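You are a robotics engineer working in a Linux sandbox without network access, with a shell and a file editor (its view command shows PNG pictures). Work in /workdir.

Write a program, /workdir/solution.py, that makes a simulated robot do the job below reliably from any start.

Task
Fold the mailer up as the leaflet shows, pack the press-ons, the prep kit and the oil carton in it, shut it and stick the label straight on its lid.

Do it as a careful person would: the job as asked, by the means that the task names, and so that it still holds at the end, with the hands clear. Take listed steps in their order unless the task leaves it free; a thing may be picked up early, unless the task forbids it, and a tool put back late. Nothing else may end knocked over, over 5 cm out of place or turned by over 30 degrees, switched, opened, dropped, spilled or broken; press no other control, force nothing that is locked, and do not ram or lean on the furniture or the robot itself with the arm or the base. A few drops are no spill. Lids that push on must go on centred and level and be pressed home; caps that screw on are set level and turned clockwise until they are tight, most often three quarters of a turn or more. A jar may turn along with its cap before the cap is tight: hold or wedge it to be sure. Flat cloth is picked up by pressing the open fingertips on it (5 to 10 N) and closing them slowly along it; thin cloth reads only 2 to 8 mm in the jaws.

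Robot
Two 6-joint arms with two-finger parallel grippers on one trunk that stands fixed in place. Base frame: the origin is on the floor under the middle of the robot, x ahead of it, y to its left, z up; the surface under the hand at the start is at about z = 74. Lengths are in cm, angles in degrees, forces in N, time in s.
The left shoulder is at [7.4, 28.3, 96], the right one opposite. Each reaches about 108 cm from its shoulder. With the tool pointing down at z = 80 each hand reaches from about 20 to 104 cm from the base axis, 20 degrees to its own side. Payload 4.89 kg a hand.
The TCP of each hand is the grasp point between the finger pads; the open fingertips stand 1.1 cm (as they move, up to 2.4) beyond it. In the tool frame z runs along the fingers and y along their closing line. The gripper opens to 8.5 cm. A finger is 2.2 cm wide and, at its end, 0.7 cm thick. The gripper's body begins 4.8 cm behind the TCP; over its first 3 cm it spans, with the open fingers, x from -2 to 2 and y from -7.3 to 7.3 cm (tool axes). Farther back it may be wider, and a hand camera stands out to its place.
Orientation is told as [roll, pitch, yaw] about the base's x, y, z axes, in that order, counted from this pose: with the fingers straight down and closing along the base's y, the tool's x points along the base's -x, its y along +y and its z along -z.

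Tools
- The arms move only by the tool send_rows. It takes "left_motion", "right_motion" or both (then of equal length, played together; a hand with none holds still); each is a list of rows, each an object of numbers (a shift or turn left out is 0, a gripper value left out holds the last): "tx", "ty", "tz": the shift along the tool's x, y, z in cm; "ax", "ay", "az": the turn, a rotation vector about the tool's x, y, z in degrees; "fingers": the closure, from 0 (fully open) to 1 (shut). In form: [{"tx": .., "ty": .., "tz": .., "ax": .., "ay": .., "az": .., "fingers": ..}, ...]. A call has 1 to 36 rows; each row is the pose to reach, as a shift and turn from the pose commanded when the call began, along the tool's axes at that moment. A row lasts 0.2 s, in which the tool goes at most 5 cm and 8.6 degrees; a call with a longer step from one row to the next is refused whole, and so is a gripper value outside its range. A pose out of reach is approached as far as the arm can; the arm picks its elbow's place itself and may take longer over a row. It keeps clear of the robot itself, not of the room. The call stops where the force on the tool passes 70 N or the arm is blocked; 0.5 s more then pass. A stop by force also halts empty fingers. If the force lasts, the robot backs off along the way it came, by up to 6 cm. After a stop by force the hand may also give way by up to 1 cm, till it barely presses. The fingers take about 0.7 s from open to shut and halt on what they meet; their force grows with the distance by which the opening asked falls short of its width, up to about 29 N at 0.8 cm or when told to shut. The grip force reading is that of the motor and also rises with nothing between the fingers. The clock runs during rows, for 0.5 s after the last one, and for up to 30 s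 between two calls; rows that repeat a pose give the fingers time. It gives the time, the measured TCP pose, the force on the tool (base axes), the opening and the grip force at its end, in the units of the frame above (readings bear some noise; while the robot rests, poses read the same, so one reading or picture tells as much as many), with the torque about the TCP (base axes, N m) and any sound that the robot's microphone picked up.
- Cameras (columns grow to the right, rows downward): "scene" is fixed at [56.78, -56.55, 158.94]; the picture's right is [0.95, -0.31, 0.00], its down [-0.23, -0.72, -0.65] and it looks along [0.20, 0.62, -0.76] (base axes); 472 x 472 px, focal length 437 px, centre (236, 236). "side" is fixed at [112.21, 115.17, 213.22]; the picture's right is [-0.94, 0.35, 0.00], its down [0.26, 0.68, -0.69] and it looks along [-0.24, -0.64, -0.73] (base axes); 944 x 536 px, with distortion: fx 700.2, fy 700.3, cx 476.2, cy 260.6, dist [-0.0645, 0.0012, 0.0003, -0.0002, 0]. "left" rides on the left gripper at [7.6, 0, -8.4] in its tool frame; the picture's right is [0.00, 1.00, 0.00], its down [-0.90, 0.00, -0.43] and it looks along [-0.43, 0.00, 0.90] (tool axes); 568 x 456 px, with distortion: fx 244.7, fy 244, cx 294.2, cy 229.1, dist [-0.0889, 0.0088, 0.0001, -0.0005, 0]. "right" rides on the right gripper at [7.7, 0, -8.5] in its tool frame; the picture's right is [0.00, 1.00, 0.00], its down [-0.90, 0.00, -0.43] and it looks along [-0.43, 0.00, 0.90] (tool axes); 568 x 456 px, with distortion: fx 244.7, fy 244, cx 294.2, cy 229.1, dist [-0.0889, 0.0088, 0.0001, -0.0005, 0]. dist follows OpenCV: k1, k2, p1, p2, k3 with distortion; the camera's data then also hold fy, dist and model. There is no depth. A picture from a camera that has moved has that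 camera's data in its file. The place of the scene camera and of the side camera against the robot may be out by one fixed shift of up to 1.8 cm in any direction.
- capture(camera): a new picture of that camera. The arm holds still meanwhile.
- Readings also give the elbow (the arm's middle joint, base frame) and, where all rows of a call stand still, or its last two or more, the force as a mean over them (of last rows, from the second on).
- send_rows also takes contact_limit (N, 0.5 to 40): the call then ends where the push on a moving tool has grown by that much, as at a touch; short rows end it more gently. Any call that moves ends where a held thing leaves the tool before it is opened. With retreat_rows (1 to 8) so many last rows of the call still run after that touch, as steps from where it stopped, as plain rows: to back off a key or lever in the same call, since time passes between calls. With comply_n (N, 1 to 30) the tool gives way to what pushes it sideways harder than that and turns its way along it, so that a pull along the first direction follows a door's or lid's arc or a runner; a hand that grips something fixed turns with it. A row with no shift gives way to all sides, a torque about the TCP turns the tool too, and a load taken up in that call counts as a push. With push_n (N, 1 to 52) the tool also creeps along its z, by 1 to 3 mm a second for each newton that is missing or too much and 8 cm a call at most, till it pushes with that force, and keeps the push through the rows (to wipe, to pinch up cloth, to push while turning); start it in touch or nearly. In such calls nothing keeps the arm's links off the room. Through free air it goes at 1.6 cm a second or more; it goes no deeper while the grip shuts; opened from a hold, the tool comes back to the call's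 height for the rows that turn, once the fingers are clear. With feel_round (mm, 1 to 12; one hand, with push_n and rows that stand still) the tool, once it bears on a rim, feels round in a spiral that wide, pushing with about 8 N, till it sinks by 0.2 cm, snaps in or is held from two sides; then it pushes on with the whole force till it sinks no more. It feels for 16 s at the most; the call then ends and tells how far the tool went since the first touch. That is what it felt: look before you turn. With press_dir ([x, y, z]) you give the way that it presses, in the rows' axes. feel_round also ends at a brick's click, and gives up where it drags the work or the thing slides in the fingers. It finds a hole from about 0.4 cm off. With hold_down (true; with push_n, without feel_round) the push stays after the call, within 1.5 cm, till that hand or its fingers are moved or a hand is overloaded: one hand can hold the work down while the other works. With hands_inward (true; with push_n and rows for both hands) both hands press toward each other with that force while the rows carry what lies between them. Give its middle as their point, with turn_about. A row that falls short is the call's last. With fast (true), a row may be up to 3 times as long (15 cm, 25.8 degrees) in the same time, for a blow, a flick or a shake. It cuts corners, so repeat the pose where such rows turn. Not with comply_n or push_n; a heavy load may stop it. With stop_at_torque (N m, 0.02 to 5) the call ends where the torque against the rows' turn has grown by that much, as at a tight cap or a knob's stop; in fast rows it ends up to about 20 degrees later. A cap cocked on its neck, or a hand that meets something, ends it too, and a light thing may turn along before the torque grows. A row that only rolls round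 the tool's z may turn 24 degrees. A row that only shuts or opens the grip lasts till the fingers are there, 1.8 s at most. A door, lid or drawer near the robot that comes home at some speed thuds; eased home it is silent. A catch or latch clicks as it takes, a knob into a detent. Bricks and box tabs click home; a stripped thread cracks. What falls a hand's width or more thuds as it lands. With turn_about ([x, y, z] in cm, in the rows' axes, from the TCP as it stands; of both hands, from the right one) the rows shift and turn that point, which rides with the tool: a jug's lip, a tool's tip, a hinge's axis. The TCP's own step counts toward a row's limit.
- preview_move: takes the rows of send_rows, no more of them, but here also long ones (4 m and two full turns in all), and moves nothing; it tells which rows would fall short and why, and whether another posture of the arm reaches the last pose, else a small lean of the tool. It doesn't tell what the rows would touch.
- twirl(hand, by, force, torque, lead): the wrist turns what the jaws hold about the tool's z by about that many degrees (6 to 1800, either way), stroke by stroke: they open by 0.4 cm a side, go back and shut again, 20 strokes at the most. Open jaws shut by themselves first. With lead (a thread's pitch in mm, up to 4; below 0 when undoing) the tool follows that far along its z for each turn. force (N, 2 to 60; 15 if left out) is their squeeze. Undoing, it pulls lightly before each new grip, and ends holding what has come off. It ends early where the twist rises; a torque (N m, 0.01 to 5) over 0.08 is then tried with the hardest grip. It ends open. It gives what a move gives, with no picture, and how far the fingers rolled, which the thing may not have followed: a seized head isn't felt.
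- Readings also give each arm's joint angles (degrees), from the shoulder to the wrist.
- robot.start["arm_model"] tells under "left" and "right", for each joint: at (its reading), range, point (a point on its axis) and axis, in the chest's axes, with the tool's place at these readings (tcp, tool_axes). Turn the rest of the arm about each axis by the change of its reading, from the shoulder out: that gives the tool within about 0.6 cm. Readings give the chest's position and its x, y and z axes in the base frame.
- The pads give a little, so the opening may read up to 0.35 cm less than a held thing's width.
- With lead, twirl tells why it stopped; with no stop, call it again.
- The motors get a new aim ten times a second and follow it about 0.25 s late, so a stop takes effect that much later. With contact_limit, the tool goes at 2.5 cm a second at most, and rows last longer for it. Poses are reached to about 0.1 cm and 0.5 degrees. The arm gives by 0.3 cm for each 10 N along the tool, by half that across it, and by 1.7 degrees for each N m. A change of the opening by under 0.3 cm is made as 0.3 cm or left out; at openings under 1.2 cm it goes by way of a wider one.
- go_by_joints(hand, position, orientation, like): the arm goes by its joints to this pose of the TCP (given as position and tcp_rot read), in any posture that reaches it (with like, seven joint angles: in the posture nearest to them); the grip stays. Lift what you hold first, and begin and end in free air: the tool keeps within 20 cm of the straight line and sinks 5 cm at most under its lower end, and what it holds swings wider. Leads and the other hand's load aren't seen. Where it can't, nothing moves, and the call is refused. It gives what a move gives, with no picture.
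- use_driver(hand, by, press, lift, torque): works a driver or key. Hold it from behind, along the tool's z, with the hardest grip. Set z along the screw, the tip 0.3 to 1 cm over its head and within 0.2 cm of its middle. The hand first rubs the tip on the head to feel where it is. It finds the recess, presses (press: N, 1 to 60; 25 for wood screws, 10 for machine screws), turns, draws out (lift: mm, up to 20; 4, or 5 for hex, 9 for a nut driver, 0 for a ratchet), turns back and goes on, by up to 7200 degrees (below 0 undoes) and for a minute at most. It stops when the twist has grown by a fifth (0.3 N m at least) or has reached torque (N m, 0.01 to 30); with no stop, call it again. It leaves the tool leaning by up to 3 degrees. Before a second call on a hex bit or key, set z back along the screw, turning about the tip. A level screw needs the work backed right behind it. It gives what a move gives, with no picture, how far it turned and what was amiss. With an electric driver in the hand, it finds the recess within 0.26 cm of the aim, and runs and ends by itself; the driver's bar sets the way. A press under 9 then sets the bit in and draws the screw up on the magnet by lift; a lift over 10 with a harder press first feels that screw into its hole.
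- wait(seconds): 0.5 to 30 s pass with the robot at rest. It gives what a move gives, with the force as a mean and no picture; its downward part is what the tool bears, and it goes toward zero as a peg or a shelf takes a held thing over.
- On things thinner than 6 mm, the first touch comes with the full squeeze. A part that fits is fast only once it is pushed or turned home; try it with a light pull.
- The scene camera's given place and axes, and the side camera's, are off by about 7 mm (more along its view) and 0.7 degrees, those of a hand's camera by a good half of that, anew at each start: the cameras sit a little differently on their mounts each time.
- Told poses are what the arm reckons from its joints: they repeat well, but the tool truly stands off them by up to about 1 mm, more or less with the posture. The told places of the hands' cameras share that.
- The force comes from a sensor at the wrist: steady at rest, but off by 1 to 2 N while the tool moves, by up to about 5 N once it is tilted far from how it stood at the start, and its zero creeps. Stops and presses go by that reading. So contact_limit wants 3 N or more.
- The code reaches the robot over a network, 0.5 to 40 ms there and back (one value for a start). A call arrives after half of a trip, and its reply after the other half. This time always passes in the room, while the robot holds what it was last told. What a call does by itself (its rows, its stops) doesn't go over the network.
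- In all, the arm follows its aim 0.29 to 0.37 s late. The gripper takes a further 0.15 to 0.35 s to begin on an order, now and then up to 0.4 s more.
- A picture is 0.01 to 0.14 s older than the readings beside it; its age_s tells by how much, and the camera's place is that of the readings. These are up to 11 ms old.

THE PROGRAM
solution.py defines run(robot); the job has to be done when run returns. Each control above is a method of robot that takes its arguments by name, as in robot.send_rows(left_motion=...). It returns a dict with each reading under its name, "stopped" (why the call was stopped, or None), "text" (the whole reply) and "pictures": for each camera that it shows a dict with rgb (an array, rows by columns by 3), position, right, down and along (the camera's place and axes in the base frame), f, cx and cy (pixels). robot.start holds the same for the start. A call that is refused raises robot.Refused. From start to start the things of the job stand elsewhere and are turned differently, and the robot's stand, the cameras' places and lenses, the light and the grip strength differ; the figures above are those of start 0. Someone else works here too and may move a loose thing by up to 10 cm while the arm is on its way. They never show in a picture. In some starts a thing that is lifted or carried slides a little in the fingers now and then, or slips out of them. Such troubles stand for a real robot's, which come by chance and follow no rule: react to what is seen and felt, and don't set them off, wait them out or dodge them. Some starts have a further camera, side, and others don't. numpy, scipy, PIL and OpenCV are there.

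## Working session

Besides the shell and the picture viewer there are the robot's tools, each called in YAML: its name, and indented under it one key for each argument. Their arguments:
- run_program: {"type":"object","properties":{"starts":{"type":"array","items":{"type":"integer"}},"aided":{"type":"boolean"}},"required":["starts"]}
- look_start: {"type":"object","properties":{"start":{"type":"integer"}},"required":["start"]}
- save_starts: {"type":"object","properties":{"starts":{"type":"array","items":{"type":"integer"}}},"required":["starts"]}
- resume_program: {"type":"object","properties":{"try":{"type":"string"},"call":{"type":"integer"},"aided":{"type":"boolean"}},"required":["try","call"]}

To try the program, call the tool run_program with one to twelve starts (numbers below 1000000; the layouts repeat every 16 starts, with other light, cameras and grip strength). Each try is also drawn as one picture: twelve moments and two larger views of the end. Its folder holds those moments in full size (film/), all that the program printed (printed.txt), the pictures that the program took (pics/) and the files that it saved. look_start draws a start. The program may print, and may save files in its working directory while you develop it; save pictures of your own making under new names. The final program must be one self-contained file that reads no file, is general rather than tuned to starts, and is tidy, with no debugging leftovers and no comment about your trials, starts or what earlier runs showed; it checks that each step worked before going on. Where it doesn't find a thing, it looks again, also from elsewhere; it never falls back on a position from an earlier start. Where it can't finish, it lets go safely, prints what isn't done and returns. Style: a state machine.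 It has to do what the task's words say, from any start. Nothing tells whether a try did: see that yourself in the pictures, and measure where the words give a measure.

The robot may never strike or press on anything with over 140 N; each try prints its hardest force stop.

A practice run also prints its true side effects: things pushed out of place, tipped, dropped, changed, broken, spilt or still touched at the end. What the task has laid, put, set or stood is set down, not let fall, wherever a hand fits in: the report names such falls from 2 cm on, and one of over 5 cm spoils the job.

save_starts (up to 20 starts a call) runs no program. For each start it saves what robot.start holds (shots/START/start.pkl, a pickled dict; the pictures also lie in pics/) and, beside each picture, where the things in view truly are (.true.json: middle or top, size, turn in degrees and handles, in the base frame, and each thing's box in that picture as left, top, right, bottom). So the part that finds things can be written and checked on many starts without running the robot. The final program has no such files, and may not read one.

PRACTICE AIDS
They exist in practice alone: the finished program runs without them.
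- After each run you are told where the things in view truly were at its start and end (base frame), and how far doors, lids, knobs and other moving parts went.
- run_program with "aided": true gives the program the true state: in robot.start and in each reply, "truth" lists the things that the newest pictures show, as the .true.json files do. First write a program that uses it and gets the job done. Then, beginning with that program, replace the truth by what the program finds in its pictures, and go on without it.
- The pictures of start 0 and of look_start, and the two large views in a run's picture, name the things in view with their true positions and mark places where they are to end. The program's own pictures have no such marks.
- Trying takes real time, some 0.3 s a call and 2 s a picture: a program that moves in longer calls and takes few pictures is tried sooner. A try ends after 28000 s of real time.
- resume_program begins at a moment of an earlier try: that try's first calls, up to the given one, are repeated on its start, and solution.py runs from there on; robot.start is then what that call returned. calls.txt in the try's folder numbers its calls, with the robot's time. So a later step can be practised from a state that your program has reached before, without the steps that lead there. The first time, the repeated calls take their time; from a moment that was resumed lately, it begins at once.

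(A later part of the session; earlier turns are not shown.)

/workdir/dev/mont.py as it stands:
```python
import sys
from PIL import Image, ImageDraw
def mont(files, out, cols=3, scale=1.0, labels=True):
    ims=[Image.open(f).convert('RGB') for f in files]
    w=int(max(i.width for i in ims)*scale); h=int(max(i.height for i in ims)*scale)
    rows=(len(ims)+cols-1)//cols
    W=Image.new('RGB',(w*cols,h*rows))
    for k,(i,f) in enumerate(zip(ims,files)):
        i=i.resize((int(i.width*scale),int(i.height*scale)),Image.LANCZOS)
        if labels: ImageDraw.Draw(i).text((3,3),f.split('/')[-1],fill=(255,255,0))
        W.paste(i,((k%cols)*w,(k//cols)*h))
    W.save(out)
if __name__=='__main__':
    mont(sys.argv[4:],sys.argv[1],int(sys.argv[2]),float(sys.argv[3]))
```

resume_program:
  try: "049_start48"
  call: 169
  aided: true

```text
start 48: the program ran to its end; ended at 467 s after 32 calls; force stops 0; side effects: none; picture: runs/051_start48/film.png
truly, at the start (base frame, cm): mailer middle [74.9, 5.5, 74.1], turned -108.0 degrees; press-ons middle [65.2, 43.6, 74.8], turned 152.0 degrees; mailer inside top [75.2, 5.3, 74.3], turned -108.0 degrees; prep kit middle [92.0, 29.4, 74.8], turned 131.0 degrees; oil carton middle [70.0, 31.4, 74.9], turned 37.0 degrees; label middle [89.5, -34.0, 81.5], turned -123.0 degrees; mailer right front ear middle [62.7, -2.8, 74.1], turned to -0.0 degrees (shut 90.0, open 0.0); mailer right inner wall middle [68.8, -13.3, 74.1], turned to 0.0 degrees (shut 90.0, open 0.0); mailer right wall top middle [69.9, -10.0, 74.1], turned to 0.0 degrees (shut 90.0, open 0.0); mailer right outer wall middle [71.0, -6.5, 74.1], turned to -0.0 degrees (shut 90.0, open 0.0); mailer front wall middle [66.2, 8.2, 74.1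], turned to 0.0 degrees (shut 90.0, open 0.0); mailer right back ear middle [79.9, -8.4, 74.1], turned to 0.0 degrees (shut 90.0, open 0.0); mailer back wall middle [83.6, 2.6, 74.1], turned to -0.0 degrees (shut 90.0, open 0.0); mailer left front ear middle [69.8, 19.3, 74.1], turned to -0.0 degrees (shut 90.0, open 0.0); mailer right lid wing middle [88.9, -10.2, 74.1], turned to 0.0 degrees (shut 90.0, open 0.0); mailer left inner wall middle [80.9, 24.2, 74.1], turned to 0.0 degrees (shut 90.0, open 0.0)
truly, at the end (base frame, cm): mailer middle [67.2, 0.0, 74.1], turned -89.0 degrees; press-ons middle [64.3, 46.6, 74.8], turned 152.0 degrees; mailer inside top [67.6, 0.0, 74.3], turned -89.0 degrees; prep kit middle [90.6, 38.5, 74.8], turned 131.0 degrees; oil carton middle [74.4, 38.4, 74.9], turned 36.0 degrees; label middle [89.5, -34.0, 81.5], turned -123.0 degrees; mailer left lid wing middle [74.7, 10.7, 86.3], turned to 0.0 degrees (shut 90.0, open 0.0); mailer right lid wing middle [75.1, -10.5, 86.3], turned to 0.8 degrees (shut 90.0, open 0.0); mailer tuck flap middle [76.2, 0.1, 94.8], turned to 0.2 degrees (shut 90.0, open 0.0); mailer left inner wall middle [67.0, 10.5, 81.2], turned to 70.8 degrees (shut 90.0, open 0.0); mailer left wall top middle [67.0, 13.4, 79.6], turned to 33.7 degrees (shut 90.0, open 0.0); mailer lid middle [74.9, 0.1, 86.3], turned to -0.1 degrees (shut 90.0, open 0.0); mailer left back ear middle [70.8, 9.2, 77.6], turned to 85.5 degrees (shut 90.0, open 0.0); mailer right back ear middle [71.1, -9.0, 77.6], turned to 89.1 degrees (shut 90.0, open 0.0); mailer left outer wall middle [67.0, 11.4, 76.7], turned to 51.3 degrees (shut 90.0, open 0.0); mailer right front ear middle [63.1, -9.0, 77.9], turned to 91.2 degrees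 (shut 90.0, open 0.0)
truly, parts that move: mailer right front ear turns from 90 (shut) to 0 (open) degrees: -0 at the start, -0 to 156.2 on the way, 91.2 at the end; mailer right inner wall turns from 90 (shut) to 0 (open) degrees: 0 at the start, 0 to 1.1 on the way, 0.8 at the end; mailer right wall top turns from 90 (shut) to 0 (open) degrees: 0 at the start, -1 to 0.9 on the way, -0.8 at the end; mailer right outer wall turns from 90 (shut) to 0 (open) degrees: -0 at the start, -0.3 to 4.6 on the way, 0.3 at the end; mailer front wall turns from 90 (shut) to 0 (open) degrees: 0 at the start, 0 to 127.3 on the way, 73.8 at the end; mailer right back ear turns from 90 (shut) to 0 (open) degrees: 0 at the start, -44.9 to 153 on the way, 89.1 at the end; mailer back wall turns from 90 (shut) to 0 (open) degrees: -0 at the start, -0 to 152.4 on the way, 81.4 at the end; mailer left front ear turns from 90 (shut) to 0 (open) degrees: -0 at the start, -0 to 155.7 on the way, 89.5 at the end
c185 sides: the left side wall's tabs didn't click home
```

```bash
cd /workdir; R=$(ls -d runs/* | tail -1); cut -c1-170 $R/log.txt; python dev/mont.py v/m.png 3 1 $(ls $R/pics/*.png | tail -3)
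```

```text
== sides c169 t=407
   CLOSE c174 left travel<roll_side {'oil carton': 0.7}
 [rise] c178 L[-9.9,-0.5,11.8] F[0,1,-1] w0.00 off[0.0,0.1]-1 liw=5 low=84 lwt=6
 [roll] c179 L[-7.7,1.8,2.2] F[-3,1,6] w3.88 off[0.0,0.1]-1 bw=79 liw=103 lwt=49
sides: the left side wall's tabs didn't click home
 [failed] c185 L[-9.1,-1.9,7.4] F[-1,0,1] w3.04 R[4.6,-5.8,3.8] F[1,-2,-1] w0.30 off[-0.1,-0.0]0 liw=75 low=78 lwt=36
== sides c192 t=458
 look c196 [ 67.1   0.  -89. ] err(-0.06,0.01,0.0) q0.69 front=73/74 back=81/81 left outer=52/51 left inner=87/71
 [rest] c196 L[-16.7,4.0,28.1] F[0,1,-1] w3.04 off[0.0,0.1]-0 lbe=86 liw=71 low=51 lwt=34
 look c200 [ 67.2  -0.  -89. ] err(-0.02,-0.02,-0.0) q0.79 left outer=52/51 left top=73/34 left inner=73/71
== pack c201 t=467
```

View /workdir/v/m.png

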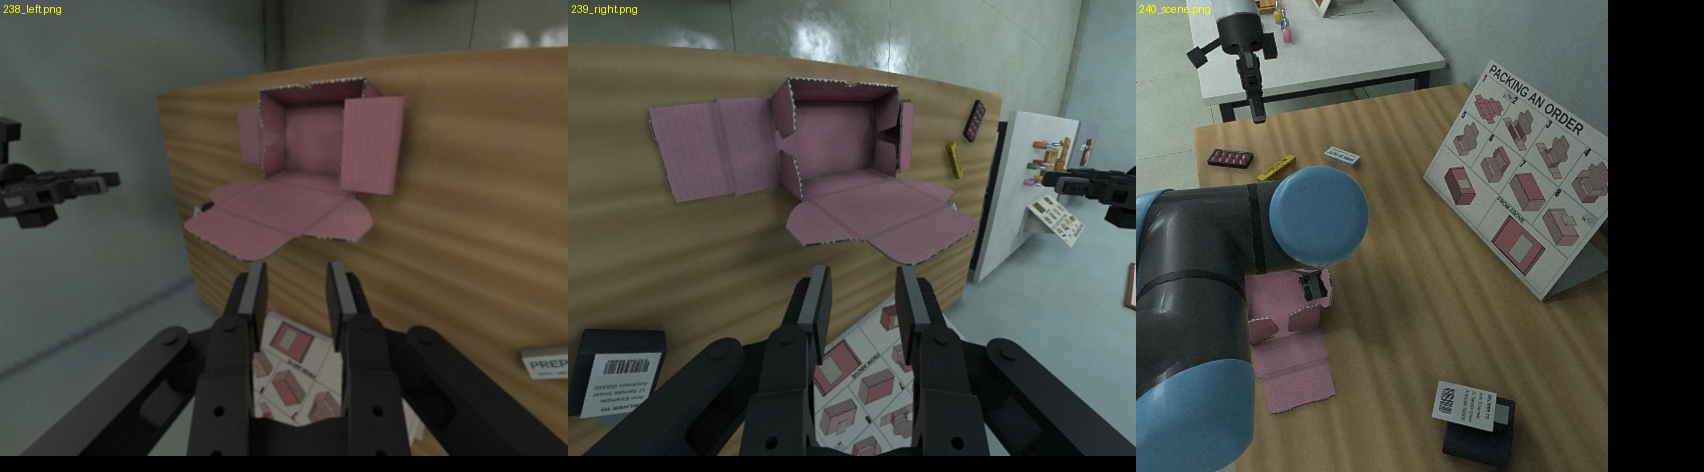

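```bash
cd /workdir && wc -l src/*.py && cat src/f_job.py
```

```text
  210 src/a_geom.py
   71 src/a_model.py
  367 src/a_sight.py
  150 src/b_hands.py
  294 src/c_fold.py
   85 src/d_pack.py
  156 src/e_shut.py
  464 src/f_job.py
 1797 total


# ---------------------------------------------------------------- the job

ATTEMPTS = 5
EARS = {hand: [f"{hand} front ear", f"{hand} back ear"] for hand in SIDE}
SIDE_WALL = {hand: [f"{hand} outer", f"{hand} top", f"{hand} inner"] for hand in SIDE}


def apart(a, b):
    return float(np.linalg.norm(a.origin - b.origin))


def askew(a, b, period=360.0):
    return abs(wrap(a.yaw - b.yaw, period))


class Job:
    """What is known of the work, and one method for each state; each gives the name of the next state."""

    def __init__(self, robot):
        self.hands = Hands(robot)
        self.mounts = {hand: np.zeros(6) for hand in SIDE}
        self.table = self.leaflet = self.label = self.box = self.bench = self.carried = None
        self.folds, self.goods = dict.fromkeys(BLANK, 0.0), {}
        self.locked, self.packed = [], []

    # -- looking

    def view(self, hand):
        return View(hand, self.hands.robot.capture(camera=hand)["pictures"][hand], self.mounts)

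    def overview(self, x, y, lean=0.0):
        """Pictures of the table by both hands from high up."""
        for hand, s in SIDE.items():
            self.hands.travel(hand, Pose([x, s * y, TABLE + 40], axes(leaning(lean, 180), -X), OPEN), 30)
        return [self.view(hand) for hand in SIDE]

    def overviews(self, shift=0.0):
        near = self.table[0]
        return self.overview(near + 14, 26 + shift) + self.overview(min(near + 36, 86) - shift / 2, 22 + shift, 8)

    def seek(self, what, find, views=()):
        """Looks for something in the pictures at hand, then in new ones from several places."""
        for views in itertools.chain([views], map(self.overviews, (0, 12, 24))):
            found = find(views) if views else None
            if found:
                return found
        raise Failure(f"the {what} can't be found")

    def free_table(self):
        """The cells of the table that aren't under the leaflet or the mailer's floor."""
        under = self.leaflet.local(np.dstack([GRID, GRID[..., :1]]))
        hidden = (under[..., 1] > -1) & (np.abs(under[..., 0]) < 23 + under[..., 1])
        return on_table(self.table, 1) & ~hidden & ~within(self.box, 7.5)

    def note_box(self, box, **folds):
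        self.box = box
        self.folds.update(folds)
        self.hands.obstacles["mailer"] = mailer_spheres(box, self.folds)

    def note_good(self, name, place):
        self.goods[name] = place
        self.hands.obstacles[name] = good_spheres(name, place)

    def note_label(self, label):
        self.label = label
        self.hands.obstacles["feeder"] = feeder_spheres(label)

    def seek_good(self, name, views=()):
        allowed = self.free_table() & ~within(self.label, 9)
        self.note_good(name, self.seek(name, lambda views: find_good(views, name, allowed), views))

    def seek_label(self, views=()):
        self.note_label(self.seek("label", lambda views: find_label(views, self.free_table()), views))

    def look(self, *creases, also=()):
        """Finds the mailer anew, and the angles of these creases, with the help of further pictures. Gives them all."""
        walls, ears = [name for name in creases if "ear" not in name], [name for name in creases if "ear" in name]
        for attempt in range(3):
            bench = Frame(min(self.box.origin[0], 76), self.box.origin[1], -90)
            for hand, s in SIDE.items():
                self.hands.travel(hand, bench.pose(Pose([-s * 16.5, 4, 28], from_side(-s, 40), 3.0)), 14)
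            views = [*also, *(self.view(hand) for hand in SIDE)]
            found = find_mailer(views, self.box, self.folds, walls, 0.55 - 0.05 * attempt)
            if found is None:
                dump(self, 'lost', 2, creases=creases); print('   LOST', LAST['quality'])  #D
                found = search_mailer(views, self.folds, walls)
            found = found or self.seek("mailer", lambda views: search_mailer(views, self.folds, walls))
            self.note_box(found[0], **found[1])
            if apart(self.box, bench) < 6 or self.box.origin[0] > 76:
                break
        self.note_box(self.box, **{ear: find_ear(views, self.box, self.folds, ear) for ear in ears})
        seen(self, views, creases)  #D
        return views

    # -- making room

    def choose_bench(self):
        """The place to work at: within reach of both hands, with room for the right one beside the feeder."""
        H, x, feeder = self.hands, np.clip(self.table[0] + 17, 60, 65), self.hands.obstacles["feeder"]
        poses = [behind_flap(1, end, 90, EAR_X, 2.0, 0).moved(5 * end * Y).back(6) for end in (-1, 1)] + [beside_panel(1)]
        for y in np.arange(0, 20):
            bench = Frame(x, y, -90)
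            circle = vec([*Frame(self.table[0] + 17, y, -90).point(PIVOT), 26.5])
            if gap(circle, feeder) > 0 and min(H.clearance("right", bench.pose(pose), feeder) for pose in poses) > 2:
                break
        return bench

    def flat_place(self):
        """Where the flat blank's front wall juts out over the table's edge."""
        return Frame(self.table[0] + 8.7, self.bench.origin[1], -90)

    def open_place(self):
        """Where the back wall is raised: as near the bench as the leaflet lets the flat lid lie."""
        return Frame(min(self.table[0] + 17, self.bench.origin[0]), self.bench.origin[1], -90)

    def lies_ready(self):
        x, y, turn = self.box.values - self.flat_place().values
        return abs(x) < 1.7 and abs(y) < 3 and abs(turn) < 6

    def turning_way(self):
        """The way for the dragging fingers, which near its end goes beyond the goal since the blank lags."""
        goal, obstacles = self.flat_place(), self.hands.obstacles
        if askew(self.box, goal) < 30:
            beyond = np.clip((goal.values - self.box.values) * (0.9 / FOLLOWING - 1), vec(-3, -3, -12), vec(3, 3, 12))
            goal = Frame(*goal.values + beyond)
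        return plan_turn(self.box, goal, np.vstack([obstacles["feeder"], obstacles["leaflet"]]))

    def work_space(self):
        """Spheres over all that the mailer and the left hand will sweep near the table."""
        frames = self.turning_way()[::2] + [self.flat_place(), self.open_place(), self.bench]
        hand = [(x, y, 0, 1.5) for x in (-29, -24, -18) for y in range(-12, 32, 3)]
        hand += [(x, -0.5, 0, 1.5) for x in (-32, -35, -38)]
        return np.vstack([frame.spheres(FLAT_BLANK) for frame in frames] + [self.bench.spheres(vec(*hand))])

    def parking_place(self, name, space):
        """The nearest place for one of the goods that is out of the work's way and apart from the others."""
        H, (near, _, left), now = self.hands, self.table, self.goods[name]
        others = np.vstack([H.obstacles[other] for other in self.goods if other != name])
        places = [Frame(x, y, yaw) for x in np.arange(near + 5, 96, 2) for y in np.arange(left - 5, 15, -2)
                  for yaw in (now.yaw, 0, 90, 180, -90)]
        places.sort(key=lambda place: apart(place, now) + askew(place, now) / 6)
        for margin in (3.0, 1.5):
            for place in places:
                balls = good_spheres(name, place)
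                if (balls[:, 0].min() > near + 3 and balls[:, 1].max() < left - 3 and gap(balls, others) > margin + 1.5
                        and gap(balls, space) > margin and grasp_room(H, name, place) > margin / 2):
                    return place
        raise Failure(f"there is no room to put the {name} aside")

    def fetch(self, name):
        """Looks at one of the goods from above and picks it up. Gives the hand's tilt."""
        H = self.hands
        if H.load["left"] is not None:
            raise Failure("the left hand isn't free")
        for _ in range(5):
            expected, tilt = handiest(H, name, self.goods[name])
            H.travel("left", expected.pose(over_good(tilt)), 13)
            place = find_good([self.view("left")], name, within(expected, 14) & self.free_table())
            if place is None:
                dump(self, 'nogood', 1, name=name); print('NOT SEEN', name)  #D
                self.seek_good(name)
                continue
            place = place if askew(place, expected) < 90 else place.shifted(0, 0, 180)
            self.note_good(name, place)
            if apart(place, expected) < 2.5 and askew(place, expected) < 20:
                seen_good(self, name); print('   tilt', tilt) if tilt != UPRIGHT else 0  #D
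                self.carried = name, tilt
                pick(H, name, place, tilt)
                return tilt
            print('MOVED', name, np.round(expected.values), np.round(place.values))  #D
        raise Failure(f"the {name} can't be picked up")

    def put_aside(self, place):
        """Sets what the left hand carries down on the table."""
        H, (name, (_, pitch)) = self.hands, self.carried
        set_down(H, name, place.pose(grasp(name, (0, pitch))), 2.5)
        self.note_good(name, place)

    def bring(self, goal, distance=3.0):
        """Slides the mailer to the goal by its front wall, if it stands far from there."""
        for _ in range(3):
            if apart(self.box, goal) < distance and askew(self.box, goal) < 7:
                return
            pinch = wall_pinch(2.5, self.folds["front"], 20, -1)
            take_card(self.hands, "right", self.box.pose(pinch))
            slide(self.hands, "right", self.box, goal, pinch)
            self.note_box(goal)
            leave_card(self.hands, "right")
            self.look(*(["lid"] if self.locked else ["front", "back"]))
        raise Failure("the mailer doesn't follow the hand")

    def let_go(self):
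        """Frees both hands after a step has failed; what the left one carries is set down first, the label is kept."""
        H = self.hands
        for hand in SIDE:
            H.settle(hand)
            try:
                if hand == "left" and H.load[hand] is not None:
                    name = self.carried[0]
                    if H.width(hand) > GOODS[name][1] - 0.6:
                        self.put_aside(self.goods[name])
                        continue
                    self.note_good(name, Frame(*H.aim[hand].tip[:2], heading(H.aim[hand].R[:, 0])))
                    H.load[hand] = None
                if H.load[hand] is None and H.aim[hand].tip[2] < TABLE + 26:
                    H.move(hand, H.aim[hand].moved(0.4 * Z).opened(np.clip(H.width(hand) + 1, 2.5, OPEN)), stay=3)
                    H.withdraw(hand, 7)
            except Failure as failure:
                print(f"letting go: {failure}")

    # -- the states

    def survey(self):
        H = self.hands
        for x, y in ((54, 30), (66, 20), (48, 40)):
            views = self.overview(x, y)
            self.table = find_table(views)
            if self.table:
                break
        else:
            raise Failure("the table can't be found")
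        views += self.overviews()
        box = self.seek("flat mailer", find_blank, views)
        middle, close = box.point(PIVOT), []
        for hand, s in SIDE.items():
            for lean, camera in ((20, s * Y), (0, -s * Y)):
                H.travel(hand, Pose(middle + vec(-3, 9 * s, 32), axes(leaning(lean, 90 * s), camera), OPEN), 32)
                close.append(self.view(hand))
            H.travel(hand, Pose([middle[0] - 8, middle[1] + 38 * s, TABLE + 32], DOWN, OPEN), 32)
        box = calibrate(views + close, box, self.mounts)
        if box is None:
            dump(self, 'nocal', 10)  #D
            raise Failure("the pictures of the flat mailer don't agree")
        self.note_box(box)
        self.leaflet = self.seek("leaflet", lambda views: find_leaflet(views, self.table), views)
        H.obstacles["leaflet"] = cover(leaflet_face(self.leaflet.shifted(0, 1))[0], 2.5, 1.3)
        self.seek_label(views)
        for name in GOODS:
            self.seek_good(name, views)
        self.bench = self.choose_bench()
        seen_all(self, views + close)  #D
        return "make room"

    def make_room(self):
        """Moves the goods out of the way of the folding."""
        H, space, before = self.hands, self.work_space(), self.box
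        while in_the_way := [name for name, place in self.goods.items() if gap(good_spheres(name, place), space) < 1]:
            name = max(in_the_way, key=lambda name: grasp_room(H, name, handiest(H, name, self.goods[name])[0]))
            self.fetch(name)
            self.put_aside(self.parking_place(name, space))
        self.look()
        return "turn blank" if apart(self.box, before) < 2 and askew(self.box, before) < 5 else "make room"

    def turn_blank(self):
        """Turns the flat blank till its front wall faces the robot."""
        for _ in range(9):
            if self.lies_ready():
                return "front wall"
            self.note_box(drag(self.hands, self.turning_way(), self.table[0]))
            self.look()
        raise Failure("the blank doesn't follow the fingers")

    def front_wall(self):
        if self.folds["front"] < 25 and not self.lies_ready():
            return "make room"
        if self.folds["front"] < 66:
            raise_front_wall(self.hands, self.box, self.folds["front"])
            self.note_box(self.box, front=76)
            self.look("front")
        if self.folds["front"] < 66:
            raise Failure("the front wall doesn't stand")
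        return "back wall"

    def back_wall(self):
        H = self.hands
        if self.folds["back"] < 72:
            self.bring(self.open_place())
            if self.folds["back"] < 45:
                raise_back_wall(H, self.box, self.folds["front"])
                self.note_box(self.box, back=67)
            else:
                pin_right_side(H, self.box)
            overfold_back_wall(H, self.box, self.folds["back"] - 6)
            self.note_box(self.box, back=86)
            self.look("front", "back", "lid")
        if self.folds["back"] < 72:
            raise Failure("the back wall doesn't stand")
        return "ears"

    def ears(self):
        H = self.hands
        for hand in SIDE:
            if any(self.folds[ear] < 70 for ear in EARS[hand]):
                self.bring(self.bench)
                steady_front_wall(H, OTHER[hand], self.box, self.folds["front"])
                for ear, end, wall in zip(EARS[hand], (-1, 1), (90, self.folds["back"] - 3)):
                    if self.folds[ear] < 70:
                        fold_flap(H, hand, self.box, end, wall, EAR_X, 2.0)
                        self.note_box(self.box, **{ear: 88})
                leave_card(H, OTHER[hand])
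                self.look("front", "back", *EARS[hand])
                if any(self.folds[ear] < 70 for ear in EARS[hand]):
                    raise Failure(f"a {hand} ear doesn't stay folded")
        return "sides"

    def sides(self):
        H = self.hands
        for hand in SIDE:
            if hand not in self.locked:
                self.bring(self.bench)
                pinch = steady_front_wall(H, OTHER[hand], self.box, self.folds["front"])
                roll_side(H, hand, self.box, pinch, 9.5 if self.locked else 23)
                self.note_box(self.box, front=90, back=90, **dict.fromkeys(SIDE_WALL[hand], 90))
                if not lock_side(H, hand, self.box):
                    raise Failure(f"the {hand} side wall's tabs didn't click home")
                self.locked.append(hand)
                leave_card(H, OTHER[hand])
                self.look("lid")
        return "pack"

    def pack(self):
        for name in GOODS:
            if name not in self.packed and not self.is_packed(name):
                self.stow(name)
                if not self.is_packed(name):
                    raise Failure(f"the {name} isn't to be seen in the mailer")
        return "wings"

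    def stow(self, name):
        H = self.hands
        self.bring(self.bench, 4.0)
        if self.fetch(name) != UPRIGHT:
            self.put_aside(self.parking_place(name, H.obstacles["mailer"] + vec(0, 0, 0, 9)))
            self.fetch(name)
        stowed = self.box.pose(stowed_pose(name))
        beside = self.box.point(vec(-22, 0, 0)) + vec(0, 0, H.aim["left"].tip[2] - TABLE + 1)
        H.travel("left", Pose(beside, stowed.R), 2.5)
        H.travel("left", stowed.moved(8.5 * Z), 8)
        seen_held(self, name)  #D
        set_down(H, name, stowed, 7.5, 0.7 * self.box.R[:, 1] if name == "press-ons" else None)
        self.goods[name] = Frame(*stowed.tip[:2], heading(stowed.R[:, 0]))

    def is_packed(self, name):
        """Tells whether one of the goods is seen inside the mailer, about where the hand last had it."""
        if apart(self.goods[name], self.box) > FLOOR_X:
            return False
        views = self.look("lid")
        score, _ = match_good(views, name, within(self.box, 6.5) & within(self.goods[name], 3.5), STOWED[name][0][2])
        if score > 0.35:
            self.packed.append(name)
        print(f'  score {score:.2f}', end=''); seen_good(self, name)  #D
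        return name in self.packed

    def wings(self):
        H = self.hands
        for hand in SIDE:
            wing = hand + " wing"
            if self.folds[wing] < 78:
                self.bring(self.bench, 4.0)
                steady_lid(H, OTHER[hand], self.box, self.folds["lid"], 0)
                fold_flap(H, hand, self.box, 1, 90, WING_X, 13.6)
                self.note_box(self.box, **{wing: 90})
                leave_card(H, OTHER[hand])
                self.look("lid", wing)
                if self.folds[wing] < 78:
                    raise Failure(f"the {wing} doesn't stay folded")
        return "shut"

    def shut(self):
        H = self.hands
        if self.folds["lid"] < 10:
            self.bring(self.bench, 4.0)
        hold_box(H, self.box)
        if self.folds["tuck"] < 30:
            bend_tuck(H, self.box, self.folds["lid"], self.folds["tuck"])
            self.note_box(self.box, lid=0, tuck=46)
        tuck_in(H, self.box, self.folds["lid"], self.folds["tuck"])
        self.note_box(self.box, lid=90, tuck=90)
        H.lift("right", 1)
        H.withdraw("right", 8)
        self.look("lid", "tuck", also=[self.view("right")])
        if self.folds["lid"] < 84:
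            raise Failure("the lid doesn't stay shut")
        return "take label"

    def take_label(self):
        H = self.hands
        if H.load["right"] is not None:
            return "stick label"
        for _ in range(4):
            expected = self.label
            H.travel("right", over_label(expected), 15)
            self.seek_label([self.view("right")])
            if apart(self.label, expected) < 1.5 and askew(self.label, expected) < 10:
                seen_label(self)  #D
                peel_label(H, self.label)
                return "stick label"
        raise Failure("the label isn't seen at the same place twice")

    def stick(self):
        H = self.hands
        H.travel("right", laying(self.box, LABEL_SLOPE, lift=4), 15)
        H.travel("left", self.box.pose(Pose([0, 9, 23], axes(leaning(15, 180), -X), 3.0)), 20)
        views = [self.view("left")]
        held = find_held_label(views, H.pose("right"))
        seen_label(self, views, held)  #D
        if held is None:
            H.load["right"] = None
            raise Failure("the label isn't in the fingers")
        H.travel("left", dabbing(self.box, 2.8).moved(self.box.R @ vec(-12, 0, 8)), 14)
        stick_label(H, self.box, held)
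        return "check"

    def check(self):
        label = find_stuck_label(self.look("lid"), self.box, LID_TOP)
        seen_label(self); print('  stuck', label and (np.round(self.box.local(label.origin), 2), askew(label, self.box, 180)))  #D
        if label is None:
            raise Failure("the label isn't to be seen on the lid")
        if askew(label, self.box, 180) > 5:
            print(f"The label is askew by {askew(label, self.box, 180):.0f} degrees.")
        return "done"


# each state's method, the creases to look at again when it has failed, and the state to go on with then
STATES = {
    "survey": (Job.survey, None, "survey"),
    "make room": (Job.make_room, [], "make room"),
    "turn blank": (Job.turn_blank, [], "make room"),
    "front wall": (Job.front_wall, ["front"], "front wall"),
    "back wall": (Job.back_wall, ["front", "back", "lid"], "back wall"),
    "ears": (Job.ears, ["front", "back", *EARS["left"], *EARS["right"]], "ears"),
    "sides": (Job.sides, ["front", "back"], "sides"),
    "pack": (Job.pack, ["lid"], "pack"),
    "wings": (Job.wings, ["lid", "left wing", "right wing"], "wings"),
    "shut": (Job.shut, ["lid", "tuck"], "shut"),
    "take label": (Job.take_label, [], "take label"),
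    "stick label": (Job.stick, [], "take label"),
    "check": (Job.check, None, "check"),
}


def run(robot):
    job, state, unsure, failures = Job(robot), "survey", None, collections.Counter()
    job, state, unsure = restore(job, state, unsure)  #D
    while state != "done":
        if not checkpoint(job, state, unsure): return  #D
        step, creases, again = STATES[state]
        try:
            if unsure is not None:
                job.look(*unsure)
            state, unsure = step(job), None
        except Failure as failure:
            print(f"{state}: {failure}")
            say(job.hands, 'failed', job.box, 'lr'); snap(job.hands, 'scene', 'left', 'right')  #D
            if STRICT: return  #D
            job.let_go()
            failures[state] += 1
            if failures[state] >= ATTEMPTS:
                print("Not done:", ", ".join(list(STATES)[list(STATES).index(state):]))
                return
            state, unsure = again, creases
    print("The mailer is folded, packed, shut and labelled.")
```

```bash
cd /workdir && cat src/c_fold.py
```

```text
# ---------------------------------------------------------------- folding
# `side` is -1 for the mailer's left, where the left hand works, and 1 for its right;
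# `end` is -1 for its front and 1 for its back.

PIVOT = vec(0, 5, 0)
FLAT_BLANK = np.vstack([cover(corners, 4.0) for corners in OUTLINES.values()])
FOLLOWING = 0.6  # the share of the fingers' way that the dragged blank makes
DRAG_SPOTS = [(0, -9), (0, 9), (0, 18), (0, 26.5), (12.5, 0), (-12.5, 0), (19.5, 0), (-19.5, 0)]


def wall_up(end, angle):
    """The way up along a wall that is folded by this angle."""
    return vec(0, end * cos(angle), sin(angle))


def wall_out(end, angle):
    return vec(0, end * sin(angle), -cos(angle))


def wall_point(end, angle, x, up):
    return vec(x, end * FLOOR_Y, BOARD / 2) + up * wall_up(end, angle)


def from_side(side, lean):
    """Tool axes for a hand that leans out to this side, its camera to the front."""
    return axes(leaning(lean, 90 - 90 * side), -Y)


def against(point, out, R):
    """Shut fingers whose tips touch a panel's face at `point` of its middle plane; `out` is the face's normal."""
    pose = Pose(point, R)
    return pose.moved(out * (BOARD / 2 + pose.reach(out)))


def on_card(pose):
    return pose.moved(Z * (TABLE + BOARD + pose.reach(Z) - pose.tip[2]))


def come_down(H, hand, rest, force=4.0):
    """Lowers the fingertips on what should bear them at the pose `rest`."""
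    H.travel(hand, rest.moved(1.0 * Z), 14)
    if not H.touch(hand, rest.moved(-1.0 * Z), force):
        raise Failure(f"the {hand} hand met nothing to press on")


def pin(H, hand, pose, force):
    come_down(H, hand, on_card(pose))
    H.hold_down(hand, force)


def plan_turn(box, goal, obstacles):
    """The frames by which the flat blank gets to the goal with the least brushing against other things."""
    start, end = (vec(*frame.point(PIVOT)[:2], frame.yaw) for frame in (box, goal))
    short, ways = wrap(goal.yaw - box.yaw), []
    for turn in (short, short - 360 * np.sign(short)):
        change = vec(*(end - start)[:2], turn)
        for stages in ([(1, 1, 1)], [(1, 1, 0), (0, 0, 1)], [(0, 1, 0), (1, 0, 0), (0, 0, 1)],
                       [(1, 0, 0), (0, 1, 0), (0, 0, 1)], [(0, 1, 0), (1, 0, 1)]):
            way = [start]
            for part in change * stages:
                n = int(np.ceil(max(np.linalg.norm(part[:2]) / 2.0, abs(part[2]) / 6.0)))
                way += [way[-1] + part * i / n for i in range(1, n + 1)]
            way = [Frame(*values).shifted(*-PIVOT[:2]) for values in way]
            brushing = sum(max(0.0, 1.5 - gap(frame.spheres(FLAT_BLANK), obstacles)) for frame in way)
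            ways.append((brushing + 0.3 * len(way), way))
    return min(ways, key=lambda option: option[0])[1]


def drag(H, way, near_edge):
    """Presses both hands on the flat blank and draws it along as much of the way as they can follow."""
    tracks = {}
    for hand, s in SIDE.items():
        R, around = axes(leaning(30, 115 * s), Z), np.vstack([H.obstacles["feeder"], H.obstacles["leaflet"]])
        for spot in DRAG_SPOTS:
            tracks[hand, spot] = []
            for frame in way:
                pose = on_card(Pose(frame.point([*spot, 0]), R))
                if pose.tip[0] < near_edge + 3 or reach_margin(hand, pose) < 6 or H.clearance(hand, pose, around) < 2:
                    break
                tracks[hand, spot].append(pose)
    options = []
    for a, b in itertools.permutations(DRAG_SPOTS, 2):
        apart = [left.tip[1] - right.tip[1] for left, right in zip(tracks["left", a], tracks["right", b])]
        count = next((i for i, distance in enumerate(apart) if distance < 15), len(apart))
        if count > 1 and np.hypot(*np.subtract(a, b)) > 20:
            options.append((count, min(apart[:count]), {"left": a, "right": b}))
    if not options:
        raise Failure("the hands can't both reach the blank")
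    count, _, spots = max(options, key=lambda option: option[:2])
    for hand in SIDE:
        come_down(H, hand, tracks[hand, spots[hand]][0])
    ways = {hand: tracks[hand, spots[hand]][:count] for hand in SIDE}
    ways = {hand: [pose.moved(H.aim[hand].tip - way[0].tip) for pose in way] for hand, way in ways.items()}
    down = [float(v) for v in H.aim["left"].R.T @ -Z]
    H.move_both({hand: way[0] for hand, way in ways.items()}, stay=3, push_n=12, press_dir=down)
    ways = {hand: [pose.moved(H.aim[hand].tip - way[0].tip) for pose in way] for hand, way in ways.items()}
    H.move_both(ways, step=1.0, push_n=12, press_dir=down)
    say(H, f'dragged {count}/{len(way)} {spots}', None, 'lr')  #D
    H.move_both({hand: H.aim[hand].moved(3 * Z) for hand in SIDE}, step=1.5)
    return way[int(FOLLOWING * count)]


def raise_front_wall(H, box, angle):
    """Bends the front wall up from `angle` and well past upright, so that it springs back to stand.

    While it is flat it has to jut out over the table's edge, for the fingers to get below its cut edge.
    """
    x, ramp_axes, R = 3.5, axes(leaning(20, -90), -Y), axes(-Z, -Y)
    at_edge = Pose(wall_point(-1, angle, x, WALL) + ramp_axes @ vec(1.1, 0, 2.2), ramp_axes)
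    pin(H, "left", box.pose(Pose([2, 3, 0], axes(leaning(45, 150), Z))), 26)
    H.travel("right", box.pose(at_edge.moved(vec(0, -2, 3.5))), 14)
    if H.touch("right", box.pose(at_edge.moved(-2 * Y)), 6.0, 0.5):
        raise Failure("the fingers can't get below the front wall's edge")
    if not H.touch("right", box.pose(at_edge.moved(1.0 * Y))):
        raise Failure("the fingers missed the front wall's edge")
    say(H, 'edge', box, 'r', 'fw')  #D
    for low in np.arange(angle, 45, 10):
        shift = box.R @ (WALL * (wall_up(-1, low + 10) - wall_up(-1, low)))
        H.push("right", -box.R @ wall_up(-1, low), 10, H.aim["right"].moved(shift), step=0.2)
        say(H, 'edge up', box, 'r', 'fw')  #D
    way = [against(wall_point(-1, a, x, (4.6 if a == 90 else 4.2) - sin(a - 90)), wall_out(-1, a), R)
           for a in range(90, 131, 10)]
    H.move("right", [box.pose(pose) for pose in way], step=0.6, stay=25)
    say(H, 'over', box, 'r', 'fw lfe rfe')  #D
    H.glide("right", box.pose(way[1]), box.pose(Pose([x, -11, 5.5], R)), step=1.5)
    H.lift("left", 3)


def wall_pinch(x, angle, lean, camera):
    """Fingers astride the front wall, leaning along it by `lean`, the camera to the side `camera`."""
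    up = wall_up(-1, angle)
    return Pose(wall_point(-1, angle, x, 3.7), axes(-cos(lean) * up - sin(lean) * X, camera * X), 3.0)


def take_card(H, hand, pose):
    """Comes astride a panel and pinches it."""
    H.travel(hand, pose.back(5.5), 14)
    if H.touch(hand, pose, 8.0, 0.5):
        raise Failure(f"the {hand} hand ran into something instead of coming astride the card")
    if not 0.12 < H.grip(hand, 0) < 0.6:
        raise Failure(f"the {hand} hand has no card between its fingers")


def leave_card(H, hand):
    H.grip(hand, 2.5)
    H.withdraw(hand, 6)


def slide(H, hand, box, goal, pinch):
    """Slides the mailer over the table by its pinched front wall."""
    held, turn = pinch.opened(0), wrap(goal.yaw - box.yaw)
    shares = np.linspace(0, 1, 2 + int(abs(turn) / 10))
    way = [Frame(*(box.origin + u * (goal.origin - box.origin))[:2], box.yaw + u * turn) for u in shares]
    H.move(hand, [frame.pose(held.moved(0.5 * Z)) for frame in way] + [goal.pose(held)], step=1.5, turn=5)


def rolled(pinch, side, angle, span):
    """The pinch that lifts this side of the mailer by rolling it about its other end, `span` from the middle."""
    return pinch.opened(0).turned(-side * angle * Y, vec(-side * span, 0, 0))


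def pin_right_side(H, box):
    pin(H, "right", box.pose(Pose([18.0, -1.0, 0], axes(leaning(45, 0), Z), 5.0)), 30)


def raise_back_wall(H, box, front):
    """Gets a finger under the tuck and swings the lid up, which folds the back wall."""
    R, pinch = from_side(-1, 55), wall_pinch(2.5, front, 20, -1)

    def behind_tuck(angles):
        return [box.pose(Pose(wall_point(1, a, -7.7, 19.6) + 1.25 * wall_out(1, a), R).back(-2.1)) for a in angles]

    take_card(H, "right", box.pose(pinch))
    H.move("right", box.pose(rolled(pinch, -1, 11, 23)), step=1.0)
    H.travel("left", box.pose(Pose([-10.6, 25.4, 1.4], R)), 14)
    H.move("left", box.pose(Pose([-5.6, 25.4, 1.4], R)), step=1.5)
    H.move("right", box.pose(rolled(pinch, -1, 1, 23)), step=1.0)
    leave_card(H, "right")
    pin(H, "right", box.pose(Pose([-2, 0, 0], from_side(1, 35))), 25)
    say(H, 'pinned', box, 'lr')  #D
    H.move("left", behind_tuck(np.linspace(14, 78, 10)), step=1.2, stay=10)
    H.move("left", behind_tuck(np.linspace(70, 35, 5)), step=2.0)
    H.lift("right", 3)
    H.withdraw("right", 10)
    pin_right_side(H, box)
    H.move("left", behind_tuck(np.linspace(40, 126, 14)), step=1.5, stay=25)
    say(H, 'stage2', box, 'l')  #D
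    H.move("left", behind_tuck(np.linspace(120, 60, 7)), step=2.0)
    H.withdraw("left", 12)


def overfold_back_wall(H, box, start):
    """Presses the leaning back wall far over while the right hand pins the blank, so that it stays upright."""
    def behind(angle):
        up, out = wall_up(1, angle), wall_out(1, angle)
        along = X - np.interp(angle, [70, 150], [0.55, 0.1]) * up - np.interp(angle, [70, 150], [0.32, 0.8]) * out
        return box.pose(against(wall_point(1, angle, -6.0, 4.6), out, axes(along, out)))

    aside = box.R @ (-11 * X)
    H.travel("left", behind(start).moved(aside), 14)
    H.move("left", behind(start), step=2.0)
    H.move("left", [behind(a) for a in np.linspace(start, 162, 12)], step=0.6, turn=6, stay=25)
    say(H, 'overfold', box, 'l')  #D
    H.move("left", [behind(a) for a in np.linspace(162, 76, 9)], step=1.5)
    H.glide("left", H.aim["left"].moved(aside))
    H.lift("right", 3)
    H.withdraw("right", 8)


def steady_front_wall(H, hand, box, angle):
    """Pinches the front wall on the hand's own side and holds it upright. Gives that pinch."""
    s = SIDE[hand]
    take_card(H, hand, box.pose(wall_pinch(-4.5 * s, angle, -35 * s, s)))
    pinch = wall_pinch(-4.5 * s, 90, -35 * s, s).opened(0)
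    H.move(hand, box.pose(pinch), step=0.6, turn=4)
    return pinch


def behind_flap(side, end, wall, x, up, angle):
    """A fingertip behind a flap that is folded by `angle` and hinged `x` out and `up` on a wall folded by `wall`."""
    along = side * cos(angle) * X - sin(angle) * wall_out(end, wall)
    out = side * sin(angle) * X + cos(angle) * wall_out(end, wall)
    return against(wall_point(end, wall, side * x, up) + 3.8 * along, out, from_side(side, 55))


def fold_flap(H, hand, box, end, wall, x, up):
    """Swings an ear or a wing far in with one fingertip, so that it springs back to a right angle."""
    def behind(angles):
        return [box.pose(behind_flap(-SIDE[hand], end, wall, x, up, angle)) for angle in angles]

    start = behind([0])[0].moved(2.6 * end * box.R[:, 1])
    H.travel(hand, start.back(6), 12)
    H.move(hand, start, step=2.0)
    H.move(hand, behind(np.linspace(0, 158, 16)), step=0.8, stay=25)
    say(H, 'flap', box, hand[0])  #D
    H.move(hand, behind(np.linspace(140, 65, 6)), step=1.5)
    H.withdraw(hand, 8)


def beside_panel(side):
    """Fingertips on the table next to the flat side panel's end."""
    return Pose([side * 25.0, -0.5, 1.0], from_side(side, 50))


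def astride_side(side, inner, outer, z, lean=0):
    """Fingers astride a side wall, at these distances from the mailer's middle."""
    return Pose([side * (inner + outer) / 2, -0.5 + lean / 14, z], axes(leaning(lean, -90), -Y), outer - inner)


def roll_side(H, hand, box, pinch, span):
    """Raises a side panel from below and rolls it over the ears, while the other hand holds the front wall."""
    holder, side = OTHER[hand], -SIDE[hand]
    out = side * X

    def rising(angle):
        along, under = cos(angle) * out + sin(angle) * Z, sin(angle) * out - cos(angle) * Z
        return against(vec(side * FLOOR_X, -0.5, BOARD / 2) + 11.8 * along, under, from_side(side, 50))

    def rolling(angle, lean, width):
        along, face = cos(angle) * Z - sin(angle) * out, sin(angle) * Z + cos(angle) * out
        crease = vec(side * np.interp(angle, [0, 60], [9.33, 8.8]), -0.5, 6.75)
        finger = against(crease + np.interp(angle, [0, 90], [5.0, 4.2]) * along, face, from_side(side, lean))
        return Pose(finger.tip + (width / 2) * (cos(lean) * out - sin(lean) * Z), finger.R, width)

    H.move(holder, box.pose(rolled(pinch, side, np.degrees(4.0 / (23 + span)), span)), step=1.0)
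    H.travel(hand, box.pose(beside_panel(side)), 12)
    H.move(hand, box.pose(beside_panel(side).moved(-4 * out)), step=1.5)
    H.move(holder, box.pose(pinch), step=1.0)
    H.move(hand, [box.pose(rising(a)) for a in (15, 30, 45, 60, 70, 80, 90)], step=1.2)
    say(H, 'rise', box, hand[0])  #D
    way = [rolling(*p) for p in ((15, 42, 0), (30, 34, 1.5), (45, 25, 3), (60, 16, 4.5), (75, 8, 5.5), (90, 0, 5.5))]
    way += [astride_side(side, *p) for p in ((5.0, 10.3, 5.6), (5.4, 9.8, 4.6), (5.7, 9.6, 3.4, 15), (5.8, 9.6, 2.1, 32))]
    H.move(hand, [box.pose(pose) for pose in way], step=0.6, turn=4, stay=2)
    say(H, 'roll', box, hand[0])  #D


def lock_side(H, hand, box):
    """Squeezes the rolled side wall together and presses it down till its tabs click into the floor."""
    side, clicks = -SIDE[hand], H.clicks
    for attempt in range(3):
        for inner, outer, z in ((6.8, 9.6, 1.8), (7.7, 9.6, 1.8), (9.1, 9.1, 2.0 + 0.4 * attempt)):
            H.move(hand, box.pose(astride_side(side, inner, outer, z, 32)), step=0.1, stay=4)
        say(H, 'closed', box, hand[0], 'riw rwt row liw lwt low')  #D
        if H.width(hand) < 1.2:
            H.push(hand, -Z, 42, stay=10)
            H.push(hand, -Z, 34, H.aim[hand].opened(1.7), stay=10)
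            say(H, 'press', box, hand[0], 'riw rwt row liw lwt low')  #D
        H.move(hand, box.pose(astride_side(side, 7.5, 10.5, 2.4, 32)), step=0.3, stay=3)
        if H.clicks >= clicks + 2:
            break
    H.withdraw(hand, 7)
    return H.clicks >= clicks + 2
```

```bash
cd /workdir && cat src/b_hands.py
```

```text
# ---------------------------------------------------------------- moving the hands

class Failure(Exception):
    """A step could not be done."""


class Hands:
    """Both arms: keeps the poses last asked for, the latest readings and what has to be kept clear of."""

    def __init__(self, robot):
        self.robot, self.state = robot, robot.start
        self.aim = {hand: self.pose(hand) for hand in SIDE}
        self.load = {hand: None for hand in SIDE}
        self.obstacles = {}
        self.clicks = 0

    def read(self, reply):
        self.state = reply
        self.clicks += " ".join(re.findall(r"heard:[^.\n]*", reply["text"])).count("click")
        return reply

    def width(self, hand):
        return float(np.clip(self.state[hand + "_width"], 0, OPEN))

    def pose(self, hand):
        R = Rotation.from_euler("xyz", self.state[hand + "_tcp_rot"], degrees=True).as_matrix() @ DOWN
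        width = self.width(hand)
        return Pose(np.array(self.state[hand + "_position"]) + R[:, 2] * tip_length(width), R, width)

    def settle(self, hand):
        """Takes the measured pose as the one asked for."""
        now, width = self.pose(hand), self.aim[hand].width
        self.aim[hand] = Pose(now.tcp + now.R[:, 2] * tip_length(width), now.R, width)

    def move(self, hand, way, **options):
        return self.move_both({hand: way}, **options)

    def move_both(self, ways, step=3.0, turn=7.8, stay=0, **options):
        """Goes through the poses, at most `step` cm and `turn` degrees a row. Tells whether a touch ended it."""
        ways = {hand: [way] if isinstance(way, Pose) else list(way) for hand, way in ways.items()}
        rows, last = [], {hand: self.aim[hand] for hand in ways}
        for i in range(max(map(len, ways.values()))):
            goal = {hand: way[min(i, len(way) - 1)] for hand, way in ways.items()}
            n = max(1, *(int(np.ceil(max(np.linalg.norm(goal[h].tcp - last[h].tcp) / step,
                                         np.linalg.norm(rotvec(last[h].R.T @ goal[h].R)) / turn) - 1e-6))
                         for h in ways))
            rows += [{hand: blend(last[hand], goal[hand], j / n) for hand in ways} for j in range(1, n + 1)]
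            last = goal
        rows += rows[-1:] * stay
        while rows:
            part = rows[:36]
            motions = {hand + "_motion": [self._row(hand, row[hand]) for row in part] for hand in ways}
            try:
                reply = self.read(self.robot.send_rows(**motions, **options))
            except self.robot.Refused as refusal:
                raise Failure(str(refusal)) from refusal
            stopped = reply["stopped"] or " ".join(re.findall(r"\w+ hand out of reach.*", reply["text"]))
            number = re.search(r"in row (\d+)", stopped)
            count = min(int(number.group(1)), len(part)) if number else len(part)
            self.aim.update(part[count - 1])
            if stopped or "push_n" in options:
                for hand in ways:
                    self.settle(hand)
            if "as was asked" in stopped:
                return True
            if stopped and ("left the tool" not in stopped or any(self.load[hand] is not None for hand in ways)):
                raise Failure(stopped)
            rows = rows[count:]
            if stopped and rows:
                return self.move_both({hand: [row[hand] for row in rows] for hand in ways}, step, turn, **options)
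        return False

    def _row(self, hand, pose):
        start = self.aim[hand]
        closure = np.clip(1 - pose.width / OPEN, 0, 1)
        values = [*start.R.T @ (pose.tcp - start.tcp), *rotvec(start.R.T @ pose.R), closure]
        return dict(zip(("tx", "ty", "tz", "ax", "ay", "az", "fingers"), map(float, values)))

    def glide(self, hand, *poses, step=4.5):
        """A move through free air."""
        way, last = [], self.aim[hand]
        for pose in poses:
            way += sweep(hand, last, pose)
            last = pose
        self.move(hand, way, step=step)
        self.settle(hand)

    def clearance(self, hand, pose, obstacles):
        body = spheres(hand, pose)
        if self.load[hand] is not None:
            load = self.load[hand]
            body = np.vstack([body, np.c_[pose.tip + load[:, :3] @ pose.R.T, load[:, 3]]])
        return gap(body, obstacles)

    def surroundings(self, hand, without=()):
        things = [balls for name, balls in self.obstacles.items() if name not in without]
        return np.vstack([spheres(OTHER[hand], self.aim[OTHER[hand]]), *things])

    def route(self, hand, goal, height):
        """The lowest and shortest way to the goal, by way of `height` over the table, that keeps clear of all."""
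        now, around = self.aim[hand], self.surroundings(hand)
        wanted = min(2.0, self.clearance(hand, now, around) - 0.3, self.clearance(hand, goal, around) - 0.3)
        least, best = min(4.0, reach_margin(hand, now) - 1, reach_margin(hand, goal) - 1), None
        for top in TABLE + vec(*sorted({height, 14, 20, 29, 36}, key=lambda h: (h < height, abs(h - height)))):
            a, b = (p.moved(Z * max(0, top - p.tip[2])) for p in (now, goal))
            turning = [a] + sweep(hand, a, b)
            half = turning[len(turning) // 2]
            near = min(a.tip[0], b.tip[0]) - 10
            corners = [[], [(b.tip[0], a.tip[1])], [(a.tip[0], b.tip[1])], [(near, a.tip[1]), (near, b.tip[1])]]
            for via, R in [(via, R) for via in corners for R in ((half.R, b.R, a.R) if via else (a.R,))]:
                stops = [now, a] + [Pose([x, y, half.tip[2]], R, b.width) for x, y in via] + [b, goal]
                way = [p for first, second in zip(stops, stops[1:]) for p in sweep(hand, first, second)]
                score = min(min(self.clearance(hand, p, around) - wanted, reach_margin(hand, p) - least) for p in way)
                if score >= 0:
                    return stops[1:]
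                if best is None or score > best[0]:
                    best = score, stops[1:]
        print(f'   ROUTE {hand} poor {best[0]:.1f} to {np.round(goal.tip)}')  #D
        return best[1]

    def travel(self, hand, goal, height=12.0):
        goal = goal if self.load[hand] is None else goal.opened(self.aim[hand].width)
        self.glide(hand, *self.route(hand, goal, height))

    def withdraw(self, hand, distance):
        """Backs the hand off along its fingers."""
        self.glide(hand, self.aim[hand].back(distance), step=2.5)

    def lift(self, hand, distance, step=1.5):
        self.glide(hand, self.aim[hand].moved(distance * Z), step=step)

    def grip(self, hand, width):
        """Opens or shuts the fingers, keeping their tips at the same depth. Gives the opening reached."""
        goal = self.aim[hand].opened(width)
        n = 1 + int(abs(width - self.aim[hand].width) / 1.5)
        self.move(hand, [blend(self.aim[hand], goal, j / n) for j in range(1, n + 1)], stay=3)
        return self.width(hand)

    def touch(self, hand, goal, force=4.0, step=0.25):
        """Goes towards the goal till the hand meets something. Tells whether it did."""
        return self.move(hand, goal, step=step, contact_limit=force)

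    def push(self, hand, direction, force, way=None, **options):
        aim = self.aim[hand]
        self.move(hand, way or aim, push_n=force, press_dir=[float(v) for v in aim.R.T @ direction], **options)

    def hold_down(self, hand, force):
        self.push(hand, -Z, force, stay=4, hold_down=True)
```

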